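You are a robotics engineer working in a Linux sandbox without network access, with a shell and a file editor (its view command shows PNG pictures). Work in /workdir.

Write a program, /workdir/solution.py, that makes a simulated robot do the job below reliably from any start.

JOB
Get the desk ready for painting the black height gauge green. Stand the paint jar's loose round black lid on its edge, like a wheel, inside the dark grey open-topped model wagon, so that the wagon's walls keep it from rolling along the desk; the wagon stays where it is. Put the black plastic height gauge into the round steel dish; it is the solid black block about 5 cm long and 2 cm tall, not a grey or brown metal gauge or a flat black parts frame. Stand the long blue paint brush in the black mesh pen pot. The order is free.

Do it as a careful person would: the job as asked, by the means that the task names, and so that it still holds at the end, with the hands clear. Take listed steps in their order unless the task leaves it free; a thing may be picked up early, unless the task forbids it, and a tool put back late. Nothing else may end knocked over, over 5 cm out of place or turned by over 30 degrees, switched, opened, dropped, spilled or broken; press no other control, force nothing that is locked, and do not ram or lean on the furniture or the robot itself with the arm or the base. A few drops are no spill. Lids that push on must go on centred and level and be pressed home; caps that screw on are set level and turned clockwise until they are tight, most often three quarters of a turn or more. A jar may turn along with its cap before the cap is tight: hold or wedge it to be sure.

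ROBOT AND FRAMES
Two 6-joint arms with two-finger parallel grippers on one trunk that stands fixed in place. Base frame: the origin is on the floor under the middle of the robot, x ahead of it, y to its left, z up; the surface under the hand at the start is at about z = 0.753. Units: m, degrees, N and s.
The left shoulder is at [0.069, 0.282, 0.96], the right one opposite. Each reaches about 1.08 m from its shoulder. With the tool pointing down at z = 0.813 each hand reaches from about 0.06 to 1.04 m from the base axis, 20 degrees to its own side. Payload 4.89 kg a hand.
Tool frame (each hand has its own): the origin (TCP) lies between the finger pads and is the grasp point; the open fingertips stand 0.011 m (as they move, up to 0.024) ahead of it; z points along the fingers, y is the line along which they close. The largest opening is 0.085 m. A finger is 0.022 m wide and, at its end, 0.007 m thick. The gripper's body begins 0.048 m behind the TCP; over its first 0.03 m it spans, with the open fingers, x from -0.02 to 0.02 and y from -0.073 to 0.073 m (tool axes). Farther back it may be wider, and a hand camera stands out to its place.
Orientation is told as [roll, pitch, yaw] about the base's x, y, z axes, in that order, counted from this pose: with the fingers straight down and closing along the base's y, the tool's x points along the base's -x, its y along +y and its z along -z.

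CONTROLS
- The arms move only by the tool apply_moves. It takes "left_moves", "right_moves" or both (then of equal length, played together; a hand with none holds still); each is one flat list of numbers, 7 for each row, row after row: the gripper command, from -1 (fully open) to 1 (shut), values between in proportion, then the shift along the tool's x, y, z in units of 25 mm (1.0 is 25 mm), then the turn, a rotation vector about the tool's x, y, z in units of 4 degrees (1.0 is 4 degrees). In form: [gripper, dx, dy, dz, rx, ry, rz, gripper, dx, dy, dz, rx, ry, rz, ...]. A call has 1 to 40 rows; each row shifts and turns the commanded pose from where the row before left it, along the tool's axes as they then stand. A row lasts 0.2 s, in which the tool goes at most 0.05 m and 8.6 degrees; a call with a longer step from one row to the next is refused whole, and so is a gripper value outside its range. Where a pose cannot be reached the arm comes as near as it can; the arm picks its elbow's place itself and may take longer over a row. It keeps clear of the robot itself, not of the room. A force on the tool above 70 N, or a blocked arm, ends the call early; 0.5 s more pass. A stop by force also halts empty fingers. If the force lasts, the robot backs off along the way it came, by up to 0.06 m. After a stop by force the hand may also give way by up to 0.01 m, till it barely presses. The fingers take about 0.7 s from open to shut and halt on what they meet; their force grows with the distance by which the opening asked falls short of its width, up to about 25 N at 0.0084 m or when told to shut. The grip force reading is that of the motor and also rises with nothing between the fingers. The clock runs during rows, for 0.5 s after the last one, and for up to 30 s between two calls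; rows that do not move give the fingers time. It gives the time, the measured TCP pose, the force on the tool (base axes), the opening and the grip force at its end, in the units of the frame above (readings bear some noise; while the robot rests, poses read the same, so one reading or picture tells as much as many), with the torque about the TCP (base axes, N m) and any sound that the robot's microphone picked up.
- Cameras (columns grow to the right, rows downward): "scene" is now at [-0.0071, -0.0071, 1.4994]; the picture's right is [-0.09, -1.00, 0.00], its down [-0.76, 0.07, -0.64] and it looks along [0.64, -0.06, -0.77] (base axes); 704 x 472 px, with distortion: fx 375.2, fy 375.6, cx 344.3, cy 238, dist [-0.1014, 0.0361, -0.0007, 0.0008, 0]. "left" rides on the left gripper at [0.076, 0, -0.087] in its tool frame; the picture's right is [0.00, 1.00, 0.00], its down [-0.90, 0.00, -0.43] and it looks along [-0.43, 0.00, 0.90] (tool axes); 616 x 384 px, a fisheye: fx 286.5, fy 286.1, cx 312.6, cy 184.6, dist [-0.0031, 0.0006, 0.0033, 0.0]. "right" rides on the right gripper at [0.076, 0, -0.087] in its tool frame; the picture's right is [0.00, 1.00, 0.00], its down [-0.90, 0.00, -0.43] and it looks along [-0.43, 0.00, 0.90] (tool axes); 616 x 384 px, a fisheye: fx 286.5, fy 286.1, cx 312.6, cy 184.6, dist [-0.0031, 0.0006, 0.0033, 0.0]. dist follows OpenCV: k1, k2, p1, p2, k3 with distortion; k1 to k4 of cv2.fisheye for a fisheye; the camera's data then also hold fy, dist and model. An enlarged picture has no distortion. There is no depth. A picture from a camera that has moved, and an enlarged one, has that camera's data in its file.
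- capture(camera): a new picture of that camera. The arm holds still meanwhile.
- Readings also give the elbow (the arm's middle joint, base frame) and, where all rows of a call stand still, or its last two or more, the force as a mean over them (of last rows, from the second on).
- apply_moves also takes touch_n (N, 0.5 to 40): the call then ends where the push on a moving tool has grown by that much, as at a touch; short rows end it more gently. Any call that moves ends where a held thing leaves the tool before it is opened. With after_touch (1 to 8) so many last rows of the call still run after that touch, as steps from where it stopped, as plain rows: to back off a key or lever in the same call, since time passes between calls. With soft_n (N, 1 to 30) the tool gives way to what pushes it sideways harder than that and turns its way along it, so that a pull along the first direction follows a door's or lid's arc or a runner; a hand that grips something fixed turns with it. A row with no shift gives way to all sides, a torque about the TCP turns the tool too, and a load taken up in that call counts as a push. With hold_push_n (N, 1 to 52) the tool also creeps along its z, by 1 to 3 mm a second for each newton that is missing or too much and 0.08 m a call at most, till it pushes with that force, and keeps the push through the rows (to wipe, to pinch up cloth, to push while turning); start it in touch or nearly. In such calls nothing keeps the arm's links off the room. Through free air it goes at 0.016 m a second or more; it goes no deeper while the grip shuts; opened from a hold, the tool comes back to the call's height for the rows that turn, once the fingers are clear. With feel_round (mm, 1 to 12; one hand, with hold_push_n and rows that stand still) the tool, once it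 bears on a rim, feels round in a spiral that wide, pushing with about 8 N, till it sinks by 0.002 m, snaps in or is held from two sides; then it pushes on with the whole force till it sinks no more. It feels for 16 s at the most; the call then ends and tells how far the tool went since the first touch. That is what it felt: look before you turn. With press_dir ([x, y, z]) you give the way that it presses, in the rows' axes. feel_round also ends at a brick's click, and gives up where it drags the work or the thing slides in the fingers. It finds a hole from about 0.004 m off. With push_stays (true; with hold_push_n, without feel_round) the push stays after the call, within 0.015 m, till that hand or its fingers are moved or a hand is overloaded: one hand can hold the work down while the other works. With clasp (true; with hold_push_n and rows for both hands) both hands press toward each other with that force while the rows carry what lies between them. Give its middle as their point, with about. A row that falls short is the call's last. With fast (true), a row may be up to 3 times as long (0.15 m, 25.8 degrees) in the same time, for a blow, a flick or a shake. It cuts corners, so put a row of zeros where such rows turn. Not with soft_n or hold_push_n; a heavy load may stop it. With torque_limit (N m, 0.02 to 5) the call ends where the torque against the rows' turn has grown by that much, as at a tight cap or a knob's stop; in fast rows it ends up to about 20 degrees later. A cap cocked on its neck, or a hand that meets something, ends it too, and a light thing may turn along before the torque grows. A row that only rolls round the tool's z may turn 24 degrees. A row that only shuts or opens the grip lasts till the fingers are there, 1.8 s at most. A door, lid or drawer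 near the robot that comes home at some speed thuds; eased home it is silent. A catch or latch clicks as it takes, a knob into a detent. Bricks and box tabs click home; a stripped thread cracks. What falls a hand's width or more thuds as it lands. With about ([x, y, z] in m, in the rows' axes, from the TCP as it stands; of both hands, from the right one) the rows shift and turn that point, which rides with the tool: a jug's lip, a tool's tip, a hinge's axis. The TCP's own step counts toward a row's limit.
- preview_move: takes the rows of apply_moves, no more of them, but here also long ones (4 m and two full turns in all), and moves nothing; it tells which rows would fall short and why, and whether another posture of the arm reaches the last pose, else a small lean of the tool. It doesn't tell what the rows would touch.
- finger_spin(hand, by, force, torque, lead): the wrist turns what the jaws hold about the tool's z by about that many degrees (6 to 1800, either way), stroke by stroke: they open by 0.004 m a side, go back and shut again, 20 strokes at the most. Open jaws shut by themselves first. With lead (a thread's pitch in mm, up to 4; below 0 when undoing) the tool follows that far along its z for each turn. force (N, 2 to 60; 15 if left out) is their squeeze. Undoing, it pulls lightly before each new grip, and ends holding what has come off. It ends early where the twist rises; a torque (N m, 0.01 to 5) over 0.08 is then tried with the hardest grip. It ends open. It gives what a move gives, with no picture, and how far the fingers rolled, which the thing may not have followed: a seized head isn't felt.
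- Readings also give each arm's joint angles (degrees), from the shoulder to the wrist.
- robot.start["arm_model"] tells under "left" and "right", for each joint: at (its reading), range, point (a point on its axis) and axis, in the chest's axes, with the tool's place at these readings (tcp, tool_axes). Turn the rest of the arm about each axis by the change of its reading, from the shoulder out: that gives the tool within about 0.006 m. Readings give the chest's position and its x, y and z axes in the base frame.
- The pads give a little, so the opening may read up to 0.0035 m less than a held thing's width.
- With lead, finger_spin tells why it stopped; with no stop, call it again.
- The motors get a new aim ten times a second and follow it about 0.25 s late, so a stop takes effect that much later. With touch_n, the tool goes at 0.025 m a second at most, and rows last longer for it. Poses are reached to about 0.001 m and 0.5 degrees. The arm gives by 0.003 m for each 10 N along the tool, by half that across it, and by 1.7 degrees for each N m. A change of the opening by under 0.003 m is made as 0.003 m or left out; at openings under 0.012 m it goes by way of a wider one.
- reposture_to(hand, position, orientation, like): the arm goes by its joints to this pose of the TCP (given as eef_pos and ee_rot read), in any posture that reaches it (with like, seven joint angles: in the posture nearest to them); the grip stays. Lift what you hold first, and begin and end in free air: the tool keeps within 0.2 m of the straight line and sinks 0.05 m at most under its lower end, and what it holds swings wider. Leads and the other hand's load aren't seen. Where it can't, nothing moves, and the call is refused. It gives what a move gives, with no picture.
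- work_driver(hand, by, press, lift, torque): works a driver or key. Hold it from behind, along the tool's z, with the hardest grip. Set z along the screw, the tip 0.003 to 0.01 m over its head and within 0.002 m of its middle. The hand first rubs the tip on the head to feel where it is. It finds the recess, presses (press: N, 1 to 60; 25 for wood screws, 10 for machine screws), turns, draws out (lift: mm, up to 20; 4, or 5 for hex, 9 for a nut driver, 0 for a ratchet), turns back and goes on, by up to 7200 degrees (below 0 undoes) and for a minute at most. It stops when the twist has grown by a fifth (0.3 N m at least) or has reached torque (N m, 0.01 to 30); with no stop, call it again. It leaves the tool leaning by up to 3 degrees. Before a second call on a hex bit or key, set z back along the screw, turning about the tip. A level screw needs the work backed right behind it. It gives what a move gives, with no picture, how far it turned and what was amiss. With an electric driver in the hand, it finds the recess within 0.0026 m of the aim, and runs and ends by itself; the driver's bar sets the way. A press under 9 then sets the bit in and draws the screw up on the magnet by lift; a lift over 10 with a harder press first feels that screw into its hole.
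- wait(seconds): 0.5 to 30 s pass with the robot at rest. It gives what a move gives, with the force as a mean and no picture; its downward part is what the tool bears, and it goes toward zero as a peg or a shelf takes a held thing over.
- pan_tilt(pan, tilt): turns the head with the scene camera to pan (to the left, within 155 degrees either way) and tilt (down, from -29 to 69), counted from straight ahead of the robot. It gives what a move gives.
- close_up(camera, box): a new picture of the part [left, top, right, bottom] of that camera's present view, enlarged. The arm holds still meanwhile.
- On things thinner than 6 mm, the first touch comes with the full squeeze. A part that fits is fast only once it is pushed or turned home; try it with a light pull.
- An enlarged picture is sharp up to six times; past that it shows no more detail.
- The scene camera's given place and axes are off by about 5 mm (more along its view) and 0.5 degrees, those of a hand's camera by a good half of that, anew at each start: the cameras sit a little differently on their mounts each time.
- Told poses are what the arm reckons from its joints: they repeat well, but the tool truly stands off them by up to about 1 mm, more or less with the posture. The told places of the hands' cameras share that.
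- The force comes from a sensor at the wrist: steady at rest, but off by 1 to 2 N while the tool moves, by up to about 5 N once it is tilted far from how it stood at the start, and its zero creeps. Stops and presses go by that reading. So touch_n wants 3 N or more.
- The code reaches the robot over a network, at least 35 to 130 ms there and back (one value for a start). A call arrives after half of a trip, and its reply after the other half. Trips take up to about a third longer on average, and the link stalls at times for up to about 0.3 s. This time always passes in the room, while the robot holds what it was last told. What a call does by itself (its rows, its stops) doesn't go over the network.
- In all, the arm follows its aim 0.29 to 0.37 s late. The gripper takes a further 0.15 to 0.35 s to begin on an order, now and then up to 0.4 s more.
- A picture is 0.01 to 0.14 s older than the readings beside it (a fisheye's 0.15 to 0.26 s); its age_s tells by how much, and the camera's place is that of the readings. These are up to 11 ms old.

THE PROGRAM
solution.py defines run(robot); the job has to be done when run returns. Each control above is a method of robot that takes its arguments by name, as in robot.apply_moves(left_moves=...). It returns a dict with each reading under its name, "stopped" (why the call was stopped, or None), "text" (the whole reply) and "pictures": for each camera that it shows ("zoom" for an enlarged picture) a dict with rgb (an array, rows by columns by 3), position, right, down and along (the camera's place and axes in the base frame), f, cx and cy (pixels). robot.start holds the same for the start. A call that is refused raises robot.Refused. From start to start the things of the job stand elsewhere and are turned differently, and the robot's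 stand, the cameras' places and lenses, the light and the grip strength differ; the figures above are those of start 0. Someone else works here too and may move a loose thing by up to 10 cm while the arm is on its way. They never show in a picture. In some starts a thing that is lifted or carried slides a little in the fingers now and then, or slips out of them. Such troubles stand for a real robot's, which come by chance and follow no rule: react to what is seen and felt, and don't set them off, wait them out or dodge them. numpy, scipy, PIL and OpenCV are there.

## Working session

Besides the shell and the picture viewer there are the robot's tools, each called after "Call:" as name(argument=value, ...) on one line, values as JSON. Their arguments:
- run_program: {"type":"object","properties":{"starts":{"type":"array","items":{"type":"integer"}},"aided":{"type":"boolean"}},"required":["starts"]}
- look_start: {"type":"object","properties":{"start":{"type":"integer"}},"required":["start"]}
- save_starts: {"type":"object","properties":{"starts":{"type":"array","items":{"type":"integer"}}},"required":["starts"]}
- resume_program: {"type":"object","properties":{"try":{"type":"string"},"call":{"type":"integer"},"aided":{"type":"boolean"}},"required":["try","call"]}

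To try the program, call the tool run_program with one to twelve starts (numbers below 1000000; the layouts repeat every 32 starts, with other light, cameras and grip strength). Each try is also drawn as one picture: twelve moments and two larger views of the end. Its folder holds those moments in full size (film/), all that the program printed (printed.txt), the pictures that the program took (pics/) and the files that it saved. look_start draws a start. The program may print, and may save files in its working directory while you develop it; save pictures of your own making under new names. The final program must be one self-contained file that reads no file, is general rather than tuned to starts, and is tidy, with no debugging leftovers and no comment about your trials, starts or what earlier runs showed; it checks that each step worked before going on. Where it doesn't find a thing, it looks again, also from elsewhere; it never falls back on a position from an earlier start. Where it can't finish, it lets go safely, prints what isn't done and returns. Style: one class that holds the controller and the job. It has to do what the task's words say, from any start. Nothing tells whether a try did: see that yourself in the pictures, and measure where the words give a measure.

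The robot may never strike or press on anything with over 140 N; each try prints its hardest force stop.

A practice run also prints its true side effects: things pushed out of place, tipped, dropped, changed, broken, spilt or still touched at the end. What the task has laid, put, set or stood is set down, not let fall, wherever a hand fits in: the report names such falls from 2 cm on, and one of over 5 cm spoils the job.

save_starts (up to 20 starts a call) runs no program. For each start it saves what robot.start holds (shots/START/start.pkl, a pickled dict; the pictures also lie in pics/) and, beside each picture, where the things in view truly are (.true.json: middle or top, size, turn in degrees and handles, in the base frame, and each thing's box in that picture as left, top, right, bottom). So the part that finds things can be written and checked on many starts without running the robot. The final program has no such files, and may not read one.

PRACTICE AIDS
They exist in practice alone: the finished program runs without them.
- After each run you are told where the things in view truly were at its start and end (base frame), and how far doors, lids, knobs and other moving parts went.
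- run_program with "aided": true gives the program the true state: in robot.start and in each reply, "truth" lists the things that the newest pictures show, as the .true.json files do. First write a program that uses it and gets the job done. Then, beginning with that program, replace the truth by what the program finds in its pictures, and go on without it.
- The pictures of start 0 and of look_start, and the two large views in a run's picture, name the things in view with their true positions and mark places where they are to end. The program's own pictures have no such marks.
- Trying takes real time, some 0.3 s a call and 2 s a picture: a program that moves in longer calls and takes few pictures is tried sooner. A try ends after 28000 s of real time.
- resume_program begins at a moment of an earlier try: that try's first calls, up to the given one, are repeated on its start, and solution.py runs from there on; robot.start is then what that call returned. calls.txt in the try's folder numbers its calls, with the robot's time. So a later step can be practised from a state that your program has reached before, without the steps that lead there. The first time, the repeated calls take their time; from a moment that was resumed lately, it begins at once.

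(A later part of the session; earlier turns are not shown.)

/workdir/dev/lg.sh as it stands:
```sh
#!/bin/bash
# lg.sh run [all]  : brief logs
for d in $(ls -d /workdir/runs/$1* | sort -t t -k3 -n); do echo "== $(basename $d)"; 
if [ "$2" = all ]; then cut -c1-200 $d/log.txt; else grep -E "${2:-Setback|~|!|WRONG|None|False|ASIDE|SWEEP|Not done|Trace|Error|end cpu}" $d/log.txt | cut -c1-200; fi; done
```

```bash
cd /workdir; dev/lg.sh 010 "Setback|~|!|WRONG|None|False|ASIDE|SWEEP|Not done|Trace|Error|end cpu|shut right 0.01|held" | grep -v "release>grip" | grep -v '^\[[0-9] '
```

```text
== 010_start1
   ~ slid 74 stow_lid>line_up>travel wheel [ 0.  0. 29.] -> [-1.  1. 57.] op 0.0
   ! stopped 74 stow_lid>line_up>travel stopped in row 5 (left hand): the held thing left the tool; the comman [[0.5495, 0.1687, 0.8383]] t 90.8
Setback: the left hand stopped: stopped in row 5 (left hand): the held thing left the tool; the commanded pose is now the measured one.
[103 100s] SWEEP lid
[106 113s] see right lid None 
[111 120s] see left lid None 
[116 126s] see right lid None 
[119 129s] see right lid None 
[124 136s] see left lid None 
[129 143s] see right lid None 
[134 149s] see left lid None 
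[139 155s] see right lid None 
[144 161s] see left lid None 
[149 167s] see right lid None 
[149 167s] SWEEP wheel
[152 171s] see right wheel None 
[155 174s] see right wheel None 
[158 178s] see right wheel None 
[161 181s] see right wheel None 
[166 187s] see left wheel None 
[171 194s] see right wheel None 
[176 200s] see left wheel 0.73 (0.470 0.248 -1) err -81.1 +78.4 -0 WRONG
[177 200s] see left wheel None 
[182 206s] see right wheel None 
[187 212s] see left wheel None 
[190 215s] see left wheel None 
Setback: the lid is not to be seen.
[217 220s] SWEEP lid
[220 233s] see right lid None 
[225 240s] see left lid None 
[230 246s] see right lid None 
[233 249s] see right lid None 
[238 257s] see left lid None 
[243 263s] see right lid None 
[248 269s] see left lid None 
[253 275s] see right lid None 
[258 281s] see left lid None 
[263 288s] see right lid None 
[263 288s] SWEEP wheel
[268 294s] see left wheel 0.77 (0.455 0.248 -1) err -95.6 +78.4 -0 WRONG
[269 294s] see left wheel None 
[272 297s] see left wheel None 
[275 301s] see left wheel None 
[280 308s] see right wheel None 
[285 315s] see left wheel None 
[290 322s] see right wheel None 
[293 326s] see right wheel None 
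[296 329s] see right wheel None 
[299 332s] see right wheel None 
[302 335s] see right wheel None 
Setback: the lid is not to be seen.
[329 340s] SWEEP lid
[332 353s] see right lid None 
[337 360s] see left lid None 
[342 366s] see right lid None 
[345 369s] see right lid None 
[350 376s] see left lid None 
[355 383s] see right lid None 
[360 389s] see left lid None 
[365 395s] see right lid None 
[370 401s] see left lid None 
[375 407s] see right lid None 
[375 407s] SWEEP wheel
[380 413s] see left wheel 0.73 (0.457 0.248 -1) err -94.2 +78.4 -0 WRONG
[381 413s] see left wheel None 
[384 417s] see left wheel None 
[389 423s] see right wheel None 
[394 430s] see left wheel None 
[397 434s] see left wheel None 
[402 441s] see right wheel None 
[405 444s] see right wheel None 
[408 447s] see right wheel None 
[411 451s] see right wheel None 
[414 454s] see right wheel None 
Setback: the lid is not to be seen.
[441 459s] SWEEP lid
[444 472s] see right lid None 
[449 478s] see left lid None 
[454 484s] see right lid None 
[457 488s] see right lid None 
[462 495s] see left lid None 
[467 502s] see right lid None 
[472 508s] see left lid None 
[477 514s] see right lid None 
[482 519s] see left lid None 
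[487 526s] see right lid None 
[487 526s] SWEEP wheel
[492 532s] see left wheel 0.73 (0.452 0.248 -2) err -98.9 +78.0 -1 WRONG
[493 532s] see left wheel None 
[496 535s] see left wheel None 
[501 542s] see right wheel None 
[506 549s] see left wheel None 
[509 552s] see left wheel None 
[514 560s] see right wheel None 
[517 563s] see right wheel None 
[520 566s] see right wheel None 
[523 569s] see right wheel None 
[526 572s] see right wheel None 
Setback: the lid is not to be seen.
[553 578s] SWEEP lid
[556 591s] see right lid None 
[561 598s] see left lid None 
[566 604s] see right lid None 
[569 607s] see right lid None 
[574 614s] see left lid None 
[579 621s] see right lid None 
[584 627s] see left lid None 
[589 633s] see right lid None 
[594 639s] see left lid None 
[599 645s] see right lid None 
[599 645s] SWEEP wheel
[604 651s] see left wheel 0.72 (0.453 0.248 -1) err -97.8 +78.4 -0 WRONG
[605 651s] see left wheel None 
[608 655s] see left wheel None 
[613 661s] see right wheel None 
[618 669s] see left wheel None 
[621 672s] see left wheel None 
[626 679s] see right wheel None 
[629 682s] see right wheel None 
[632 685s] see right wheel None 
[635 689s] see right wheel None 
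[638 692s] see right wheel None 
Setback: the lid is not to be seen.
[661 716s] shut right 0.0196
   ~ slid 664 stow_gauge>line_up>travel gauge [ 0.  0. 14.] -> [-0. -2. 11.] op 0.0141
Setback: the brush lies too tight to be gripped near its bristles.
[693 762s] ASIDE left
[726 819s] held [-0.136  0.     0.024] [ 1.     0.    -0.018]
[738 841s] end cpu 103 [([0.551, 0.17, 0.781], 90), ([0.55, -0.355, 0.774], 0), ([0.467, 0.297, 0.847], 53)]
== 010_start2
   ~ truth 98 stow_gauge>pick>grip black height gauge [0.801, -0.231, 0.763] -> [0.801, -0.231, 0.77] 116.0 32
[98 123s] shut right 0.014
   ~ slid 132 _run_code>stow_brush>travel brush [-26.   0.  20.] -> [-19. -43. 136.] op 0.0
   ! stopped 132 _run_code>stow_brush>travel stopped in row 12 (left hand): the held thing left the tool; the comma [[0.5483, 0.3254, 0.8912]] t 170.7
Setback: the left hand stopped: stopped in row 12 (left hand): the held thing left the tool; the commanded pose is now the measured one.
   ~ slid 158 _run_code>stow_brush>travel brush [-27.   0.  20.] -> [  1.  -7. 135.] op 0.0
   ! stopped 158 _run_code>stow_brush>travel stopped in row 6 (left hand): the held thing left the tool; the comman [[0.5723, 0.3597, 0.8903]] t 205.2
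Setback: the left hand stopped: stopped in row 6 (left hand): the held thing left the tool; the commanded pose is now the measured one.
[187 247s] held [-0.136  0.     0.022] [1.    0.    0.014]
[199 269s] end cpu 21 [([0.485, 0.132, 0.781], 90), ([0.527, -0.285, 0.774], 0), ([0.476, 0.224, 0.846], 54)]
== 010_start6
[99 120s] shut right 0.0141
[135 182s] held [-0.173  0.     0.022] [ 1.     0.    -0.026]
[147 204s] end cpu 16 [([0.554, 0.02, 0.781], 90), ([0.479, -0.491, 0.774], 0), ([0.559, 0.438, 0.846], 53)]
== 010_start11
[35 37s] see scene wagon 0.92 (0.522 0.079 57) err +18.5 -2.1 +0 WRONG
[37 37s] see scene pot 0.89 (0.586 0.502 0) err +14.2 +2.3 +0 WRONG
[39 37s] see scene dish 0.77 (0.618 -0.367 0) err +24.2 -7.0 +0 WRONG
[40 37s] see scene jar 0.79 (0.460 -0.236 0) err +15.0 -2.4 +0 WRONG
[41 37s] see scene lid 0.90 (0.450 -0.002 0) err +18.0 -1.6 +0 WRONG
[42 37s] see scene brush 0.97 (0.557 0.282 223) err +19.8 +3.1 -0 WRONG
[45 37s] see scene gauge 0.91 (0.820 -0.203 16) err +26.1 -2.4 +5 WRONG
[87 108s] check lid scene False
[94 116s] see scene pot 0.83 (0.586 0.502 0) err +13.8 +2.4 +0 WRONG
[97 116s] see scene dish 0.73 (0.618 -0.366 0) err +24.4 -6.4 +0 WRONG
[98 116s] see scene jar 0.79 (0.460 -0.236 0) err +15.2 -2.4 +0 WRONG
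[99 116s] see scene brush 0.99 (0.557 0.282 222) err +20.1 +2.9 -1 WRONG
[101 116s] see scene gauge 0.90 (0.820 -0.204 16) err +25.6 -2.5 +5 WRONG
   ~ truth 108 pick>line_up>travel black height gauge [0.794, -0.201, 0.763] -> [0.811, -0.289, 0.763] -162.0 0
[109 126s] see right gauge None 
Setback: the gauge is not where the head saw it.
[116 132s] see scene pot 0.84 (0.586 0.502 0) err +14.0 +2.4 +0 WRONG
[117 132s] see scene dish 0.72 (0.619 -0.366 0) err +24.6 -6.4 +0 WRONG
[118 132s] see scene jar 0.78 (0.460 -0.236 0) err +15.4 -2.4 +0 WRONG
[119 132s] see scene brush 0.98 (0.557 0.282 222) err +20.1 +2.8 -1 WRONG
[121 132s] see scene gauge 0.92 (0.840 -0.294 23) err +29.0 -4.8 +5 WRONG
[133 152s] shut right 0.0195
[149 175s] see scene gauge None 
[149 175s] check gauge scene False
[158 182s] see scene pot 0.82 (0.586 0.502 0) err +14.0 +2.2 +0 WRONG
[159 182s] see scene jar 0.79 (0.460 -0.236 0) err +15.2 -2.4 +0 WRONG
[160 182s] see scene brush 0.98 (0.557 0.282 223) err +20.1 +3.1 -0 WRONG
[180 210s] held [-0.123  0.     0.028] [ 0.999  0.    -0.052]
[181 210s] see scene pot 0.98 (0.586 0.502 0) err +14.0 +2.2 +0 WRONG
[191 230s] check lid scene False
[197 238s] see scene gauge None 
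[197 238s] check gauge scene False
[203 245s] end cpu 24 [([0.506, 0.083, 0.781], 90), ([0.578, -0.333, 0.774], 0), ([0.594, 0.479, 0.847], 54)]
== 010_start12
[102 127s] shut right 0.0192
   ~ truth 124 pick>line_up>travel art brush [0.482, 0.466, 0.755] -> [0.571, 0.481, 0.755] -149.0 0
[125 159s] see left brush None 
Setback: the brush is not where the head saw it.
[152 195s] held [-0.179  0.     0.024] [ 1.    0.   -0.03]
[164 218s] end cpu 19 [([0.46, 0.161, 0.781], 90), ([0.522, -0.481, 0.774], 0), ([0.634, 0.373, 0.847], 54)]
== 010_start13
[65 75s] shut right 0.0108
   ~ truth 100 stow_gauge>pick>grip black height gauge [0.664, -0.182, 0.763] -> [0.663, -0.183, 0.767] -37.0 35
[100 120s] shut right 0.014
[136 169s] held [-0.136  0.     0.026] [ 1.     0.    -0.023]
[148 191s] end cpu 18 [([0.591, -0.094, 0.781], 90), ([0.487, -0.261, 0.774], 0), ([0.493, 0.307, 0.847], 54)]
== 010_start14
[12 8s] see scene pot 0.87 (0.635 0.472 0) err +9.6 +8.4 +0 WRONG
[120 114s] see scene gauge None 
   ~ truth 125 pick>line_up>travel black height gauge [0.662, 0.052, 0.763] -> [0.668, 0.146, 0.763] -18.0 0
[126 129s] see right gauge None 
Setback: the gauge is not where the head saw it.
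[152 135s] see scene gauge None 
[153 135s] see scene gauge 0.74 (0.649 0.146 163) err -19.0 +0.0 +1 WRONG
[165 161s] shut right 0.0139
[178 187s] see scene gauge None 
[178 187s] check gauge scene False
[206 223s] held [-0.137  0.     0.024] [ 1.    0.   -0.03]
[217 246s] see scene gauge None 
[217 246s] check gauge scene False
[223 254s] end cpu 36 [([0.567, 0.177, 0.781], 90), ([0.598, -0.477, 0.774], 0), ([0.639, 0.438, 0.847], 54)]
== 010_start15
   ~ slid 71 stow_lid>line_up>travel wheel [ 1.  0. 25.] -> [ 0.  0. 28.] op 0.0112
   ~ slid 75 stow_lid>set_down>move wheel [ 1.  1. 27.] -> [ 2.  1. 39.] op 0.0
   ! stopped 75 stow_lid>set_down>move stopped in row 6 (left hand): the held thing left the tool; the comman [[0.4599, 0.0039, 0.8205]] t 99.2
Setback: the left hand stopped: stopped in row 6 (left hand): the held thing left the tool; the commanded pose is now the measured one.
[104 109s] SWEEP lid
[107 124s] see right lid None 
[110 127s] see right lid None 
[115 133s] see left lid None 
[120 140s] see right lid None 
[123 143s] see right lid None 
[128 150s] see left lid None 
[133 156s] see right lid None 
[138 162s] see left lid None 
[143 168s] see right lid None 
[148 174s] see left lid None 
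[148 174s] SWEEP wheel
[153 182s] see right wheel None 
[156 185s] see right wheel None 
[159 188s] see right wheel None 
[162 192s] see right wheel None 
[167 198s] see left wheel None 
[172 205s] see right wheel None 
[177 211s] see left wheel None 
[182 217s] see right wheel None 
[187 224s] see left wheel None 
[190 227s] see left wheel None 
Setback: the lid is not to be seen.
[217 232s] SWEEP lid
[220 246s] see right lid None 
[223 249s] see right lid None 
[228 255s] see left lid None 
[233 262s] see right lid None 
[236 265s] see right lid None 
[241 272s] see left lid None 
[246 279s] see right lid None 
[251 284s] see left lid None 
[256 290s] see right lid None 
[261 297s] see left lid None 
[261 297s] SWEEP wheel
[266 304s] see right wheel None 
[269 307s] see right wheel None 
[272 311s] see right wheel None 
[275 314s] see right wheel None 
[280 321s] see left wheel None 
[285 328s] see right wheel None 
[290 334s] see left wheel None 
[295 340s] see right wheel None 
[300 346s] see left wheel None 
[303 349s] see left wheel None 
Setback: the lid is not to be seen.
[330 354s] SWEEP lid
[333 369s] see right lid None 
[336 372s] see right lid None 
[341 378s] see left lid None 
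[346 385s] see right lid None 
[349 388s] see right lid None 
[354 395s] see left lid None 
[359 401s] see right lid None 
[364 407s] see left lid None 
[369 413s] see right lid None 
[374 419s] see left lid None 
[374 419s] SWEEP wheel
[379 427s] see right wheel None 
[382 430s] see right wheel None 
[385 433s] see right wheel None 
[388 436s] see right wheel None 
[393 443s] see left wheel None 
[398 450s] see right wheel None 
[403 456s] see left wheel None 
[408 462s] see right wheel None 
[413 468s] see left wheel None 
[416 471s] see left wheel None 
Setback: the lid is not to be seen.
[443 476s] SWEEP lid
[446 491s] see right lid None 
[449 494s] see right lid None 
[454 500s] see left lid None 
[459 507s] see right lid None 
[462 510s] see right lid None 
[467 517s] see left lid None 
[472 524s] see right lid None 
[477 529s] see left lid None 
[482 535s] see right lid None 
[487 542s] see left lid None 
[487 542s] SWEEP wheel
[492 549s] see right wheel None 
[495 552s] see right wheel None 
[498 556s] see right wheel None 
[501 559s] see right wheel None 
[506 565s] see left wheel None 
[511 572s] see right wheel None 
[516 578s] see left wheel None 
[521 584s] see right wheel None 
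[526 591s] see left wheel None 
[529 594s] see left wheel None 
Setback: the lid is not to be seen.
[556 599s] SWEEP lid
[559 616s] see right lid None 
[562 619s] see right lid None 
[567 625s] see left lid None 
[572 632s] see right lid None 
[575 635s] see right lid None 
[580 642s] see left lid None 
[585 648s] see right lid None 
[590 654s] see left lid None 
[595 660s] see right lid None 
[600 666s] see left lid None 
[600 666s] SWEEP wheel
[605 674s] see right wheel None 
[608 677s] see right wheel None 
[611 680s] see right wheel None 
[614 684s] see right wheel None 
[619 690s] see left wheel None 
[624 697s] see right wheel None 
[629 704s] see left wheel None 
[634 710s] see right wheel None 
[639 716s] see left wheel None 
[642 719s] see left wheel None 
Setback: the lid is not to be seen.
[665 744s] shut right 0.0139
   ~ slid 701 _run_code>stow_brush>travel brush [-23.  -0.  20.] -> [ -8.  29. 132.] op 0.0
   ! stopped 701 _run_code>stow_brush>travel stopped in row 26 (left hand): the held thing left the tool; the comma [[0.5516, 0.0442, 0.8894]] t 795.9
Setback: the left hand stopped: stopped in row 26 (left hand): the held thing left the tool; the commanded pose is now the measured one.
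[713 805s] see scene brush 0.82 (0.524 0.115 89) err -0.4 +59.5 +179 WRONG
[717 817s] see left brush 0.76 (0.526 0.115 90) err +2.0 +59.4 -180 WRONG
Setback: the brush lies too tight to be gripped near its bristles.
[725 831s] ASIDE left
   ~ truth 727 stand_back>put_aside>travel green paint lid [0.458, 0.002, 0.781] -> [0.581, 0.066, 0.778] 14.0 31
   ~ truth 727 stand_back>put_aside>travel open wagon floor [0.46, 0.004, 0.765] -> [0.571, 0.062, 0.765] 12.0 None
   ~ truth 727 stand_back>put_aside>travel pen pot [0.57, 0.179, 0.799] -> [0.574, 0.18, 0.799] -94.0 0
   ~ slid 729 put_aside>set_down>feel brush [43.  0. 18.] -> [43.  0. 14.] op 0.0065
[741 852s] see scene brush 0.96 (0.571 -0.016 81) err +15.0 +0.5 -10 WRONG
   ~ truth 760 _run_code>stow_brush>travel green paint lid [0.582, 0.067, 0.778] -> [0.562, 0.068, 0.778] 3.0 31
   ~ truth 760 _run_code>stow_brush>travel open wagon floor [0.572, 0.063, 0.765] -> [0.552, 0.066, 0.765] 0.0 None
[763 888s] held [-0.133  0.     0.024] [ 0.985  0.    -0.175]
[767 891s] held [-0.134  0.     0.022] [ 0.987  0.    -0.16 ]
[777 912s] check lid scene False
Setback: the left hand has no clear way.
[779 915s] check lid scene False
Setback: the left hand has no clear way.
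[781 918s] check lid scene False
Setback: the left hand has no clear way.
[783 920s] check lid scene False
Setback: the left hand has no clear way.
[785 923s] check lid scene False
Setback: the left hand has no clear way.
[787 925s] check lid scene False
Setback: the left hand has no clear way.
[808 928s] SWEEP lid
[811 941s] see right lid None 
[814 944s] see right lid None 
[819 950s] see left lid None 
[824 957s] see right lid None 
[827 960s] see right lid None 
[832 967s] see left lid None 
[837 974s] see right lid None 
[842 979s] see left lid None 
[847 985s] see right lid None 
[852 992s] see left lid None 
[852 992s] SWEEP wheel
[857 999s] see right wheel None 
[860 1002s] see right wheel None 
[863 1006s] see right wheel None 
[866 1009s] see right wheel None 
[871 1016s] see left wheel 0.79 (0.561 0.128 75) err -0.9 +59.5 +72 WRONG
[872 1016s] see left wheel 0.72 (0.562 0.129 75) err -0.1 +60.6 +72 WRONG
Setback: the left hand has no room to work.
[896 1023s] SWEEP lid
[899 1035s] see right lid None 
[902 1038s] see right lid None 
[907 1044s] see left lid None 
[912 1052s] see right lid None 
[915 1054s] see right lid None 
[920 1061s] see left lid None 
[925 1068s] see right lid None 
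[930 1073s] see left lid None 
[935 1080s] see right lid None 
[940 1086s] see left lid None 
[940 1086s] SWEEP wheel
[943 1089s] see left wheel None 
[948 1096s] see right wheel None 
[953 1104s] see left wheel 0.76 (0.562 0.128 75) err -0.5 +60.3 +72 WRONG
[954 1104s] see left wheel 0.72 (0.562 0.129 74) err -0.1 +60.6 +71 WRONG
Setback: the left hand has no room to work.
[977 1110s] SWEEP lid
[980 1123s] see right lid None 
[983 1126s] see right lid None 
[988 1132s] see left lid None 
[993 1139s] see right lid None 
[996 1142s] see right lid None 
[1001 1149s] see left lid None 
[1006 1155s] see right lid None 
[1011 1161s] see left lid None 
[1016 1167s] see right lid None 
[1021 1174s] see left lid None 
[1021 1174s] SWEEP wheel
[1024 1177s] see left wheel None 
[1029 1184s] see right wheel None 
[1034 1192s] see left wheel 0.76 (0.562 0.128 74) err -0.2 +60.2 +71 WRONG
[1035 1192s] see left wheel 0.75 (0.562 0.128 75) err -0.2 +60.3 +72 WRONG
Setback: the left hand has no room to work.
[1058 1198s] SWEEP lid
[1061 1211s] see right lid None 
[1064 1214s] see right lid None 
[1069 1220s] see left lid None 
[1074 1227s] see right lid None 
[1077 1230s] see right lid None 
[1082 1237s] see left lid None 
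[1087 1243s] see right lid None 
[1092 1249s] see left lid None 
[1097 1255s] see right lid None 
[1102 1262s] see left lid None 
[1102 1262s] SWEEP wheel
[1105 1266s] see left wheel None 
[1110 1273s] see right wheel None 
[1115 1280s] see left wheel 0.73 (0.561 0.128 76) err -0.6 +59.8 +73 WRONG
[1116 1280s] see left wheel 0.71 (0.562 0.129 75) err -0.2 +60.6 +72 WRONG
Setback: the left hand has no room to work.
[1139 1286s] SWEEP lid
[1142 1300s] see right lid None 
[1145 1304s] see right lid None 
[1150 1310s] see left lid None 
[1155 1317s] see right lid None 
[1158 1320s] see right lid None 
[1163 1327s] see left lid None 
[1168 1333s] see right lid None 
[1173 1339s] see left lid None 
[1178 1345s] see right lid None 
[1183 1352s] see left lid None 
[1183 1352s] SWEEP wheel
[1186 1355s] see left wheel None 
[1191 1362s] see right wheel None 
[1196 1370s] see left wheel 0.79 (0.561 0.126 75) err -0.6 +58.4 +72 WRONG
[1197 1370s] see left wheel 0.72 (0.564 0.134 72) err +1.9 +65.8 +69 WRONG
Setback: the left hand has no room to work.
[1220 1376s] SWEEP lid
[1223 1390s] see right lid None 
[1226 1393s] see right lid None 
[1231 1399s] see left lid None 
[1236 1406s] see right lid None 
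[1239 1409s] see right lid None 
[1244 1416s] see left lid None 
[1249 1422s] see right lid None 
[1254 1428s] see left lid None 
[1259 1434s] see right lid None 
[1264 1440s] see left lid None 
[1264 1440s] SWEEP wheel
[1267 1444s] see left wheel None 
[1270 1447s] see left wheel 0.77 (0.562 0.128 75) err -0.4 +59.8 +72 WRONG
[1271 1447s] see left wheel 0.72 (0.562 0.129 75) err +0.0 +60.6 +72 WRONG
Setback: the left hand has no room to work.
[1275 1453s] check lid scene False
[1278 1457s] check lid left False
Not done: the lid is not in the wagon.
[1282 1461s] end cpu 192 [([0.562, 0.068, 0.778], 31), ([0.508, -0.501, 0.774], 0), ([0.571, 0.15, 0.847], 59)]
== 010_start16
[68 80s] shut right 0.0112
   ~ truth 97 pick>line_up>travel black height gauge [0.779, -0.273, 0.763] -> [0.752, -0.357, 0.763] -128.0 0
[98 117s] see right gauge None 
Setback: the gauge is not where the head saw it.
[119 140s] shut right 0.014
[157 192s] held [-0.134  0.     0.021] [ 1.     0.    -0.017]
[169 213s] end cpu 22 [([0.582, -0.168, 0.781], 90), ([0.493, -0.395, 0.774], 0), ([0.602, 0.241, 0.848], 54)]
== 010_start17
[63 77s] shut right 0.0112
[98 125s] shut right 0.014
[133 178s] held [-0.136  0.     0.021] [1. 0. 0.]
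[145 200s] end cpu 17 [([0.457, -0.161, 0.781], 90), ([0.476, -0.359, 0.774], 0), ([0.459, 0.107, 0.847], 54)]
== 010_start18
[100 130s] shut right 0.0143
[136 183s] held [-0.14   0.     0.025] [ 1.    0.   -0.03]
[148 206s] end cpu 18 [([0.576, 0.067, 0.781], 90), ([0.495, -0.251, 0.774], 0), ([0.494, 0.338, 0.847], 53)]
== 010_start19
   ~ slid 60 stow_lid>pass_lid>travel lid [-1. -0. 18.] -> [-1. -0. 14.] op 0.0319
[100 120s] shut right 0.0165
[114 143s] see scene gauge 0.79 (0.482 -0.416 69) err -8.9 +13.1 -21 WRONG
   ~ truth 122 pick>line_up>travel art brush [0.432, 0.218, 0.755] -> [0.46, 0.174, 0.755] 54.0 18
[123 150s] see left brush None 
Setback: the brush is not where the head saw it.
   ~ slid 147 _run_code>stow_brush>travel brush [-21.   0.  20.] -> [  81. -115.  739.] op 0.0
   ! stopped 147 _run_code>stow_brush>travel stopped in row 16 (left hand): the held thing left the tool; the comma [[0.37, 0.3012, 0.8898]] t 182.2
Setback: the left hand stopped: stopped in row 16 (left hand): the held thing left the tool; the commanded pose is now the measured one.
   ~ slid 148 _run_module_as_main>_run_code brush [  81. -115.  739.] -> [537.  31. 883.] op 0.0
[157 191s] SWEEP brush
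[160 196s] see left brush None 
[165 202s] see right brush None 
[170 209s] see left brush None 
[173 212s] see left brush None 
[178 219s] see right brush None 
[183 226s] see left brush None 
[188 231s] see right brush None 
[191 234s] see right brush None 
[194 237s] see right brush None 
[197 240s] see right brush None 
Setback: the brush is not to be seen.
[205 245s] SWEEP brush
[208 249s] see left brush None 
[213 256s] see right brush None 
[218 262s] see left brush None 
[221 266s] see left brush None 
[226 272s] see right brush None 
[231 279s] see left brush None 
[236 285s] see right brush None 
[239 288s] see right brush None 
[242 291s] see right brush None 
[245 294s] see right brush None 
Setback: the brush is not to be seen.
[253 298s] SWEEP brush
[256 302s] see left brush None 
[261 309s] see right brush None 
[266 316s] see left brush None 
[269 319s] see left brush None 
[274 326s] see right brush None 
[279 332s] see left brush None 
[284 338s] see right brush None 
[287 341s] see right brush None 
[290 344s] see right brush None 
[293 347s] see right brush None 
Setback: the brush is not to be seen.
[301 352s] SWEEP brush
[304 356s] see left brush None 
[309 362s] see right brush None 
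[314 369s] see left brush None 
[317 372s] see left brush None 
[322 379s] see right brush None 
[327 386s] see left brush None 
[332 392s] see right brush None 
[335 394s] see right brush None 
[338 398s] see right brush None 
[341 400s] see right brush None 
Setback: the brush is not to be seen.
[346 405s] see scene gauge 0.79 (0.482 -0.416 69) err -8.9 +13.1 -21 WRONG
[347 405s] check brush scene False
[350 409s] check brush left False
[357 411s] SWEEP brush
[360 415s] see left brush None 
[365 422s] see right brush None 
[370 429s] see left brush None 
[373 432s] see left brush None 
[378 438s] see right brush None 
[383 445s] see left brush None 
[388 451s] see right brush None 
[391 454s] see right brush None 
[394 457s] see right brush None 
[397 460s] see right brush None 
Setback: the brush is not to be seen.
[405 465s] SWEEP brush
[408 469s] see left brush None 
[413 475s] see right brush None 
[418 482s] see left brush None 
[421 485s] see left brush None 
[426 492s] see right brush None 
[431 499s] see left brush None 
[436 504s] see right brush None 
[439 507s] see right brush None 
[442 510s] see right brush None 
[445 513s] see right brush None 
Setback: the brush is not to be seen.
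[453 518s] SWEEP brush
[456 522s] see left brush None 
[461 529s] see right brush None 
[466 536s] see left brush None 
[469 539s] see left brush None 
[474 545s] see right brush None 
[479 552s] see left brush None 
[484 558s] see right brush None 
[487 561s] see right brush None 
[490 564s] see right brush None 
[493 567s] see right brush None 
Setback: the brush is not to be seen.
[501 572s] SWEEP brush
[504 576s] see left brush None 
[509 582s] see right brush None 
[514 589s] see left brush None 
[517 592s] see left brush None 
[522 599s] see right brush None 
[527 606s] see left brush None 
[532 612s] see right brush None 
[535 614s] see right brush None 
[538 618s] see right brush None 
[541 620s] see right brush None 
Setback: the brush is not to be seen.
[549 625s] SWEEP brush
[552 630s] see left brush None 
[557 636s] see right brush None 
[562 643s] see left brush None 
[565 646s] see left brush None 
[570 653s] see right brush None 
[575 660s] see left brush None 
[580 665s] see right brush None 
[583 668s] see right brush None 
[586 671s] see right brush None 
[589 674s] see right brush None 
Setback: the brush is not to be seen.
[597 679s] SWEEP brush
[600 683s] see left brush None 
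[605 690s] see right brush None 
[610 696s] see left brush None 
[613 700s] see left brush None 
[618 706s] see right brush None 
[623 713s] see left brush None 
[628 719s] see right brush None 
[631 722s] see right brush None 
[634 725s] see right brush None 
[637 728s] see right brush None 
Setback: the brush is not to be seen.
[642 732s] see scene gauge 0.79 (0.482 -0.416 68) err -8.8 +13.0 -22 WRONG
[643 732s] check brush scene False
[646 736s] check brush left False
Not done: the brush is not in the pot.
[648 738s] end cpu 61 [([0.582, 0.175, 0.781], 90), ([0.491, -0.429, 0.774], 0), ([0.2, 0.809, 0.005], 18)]
```

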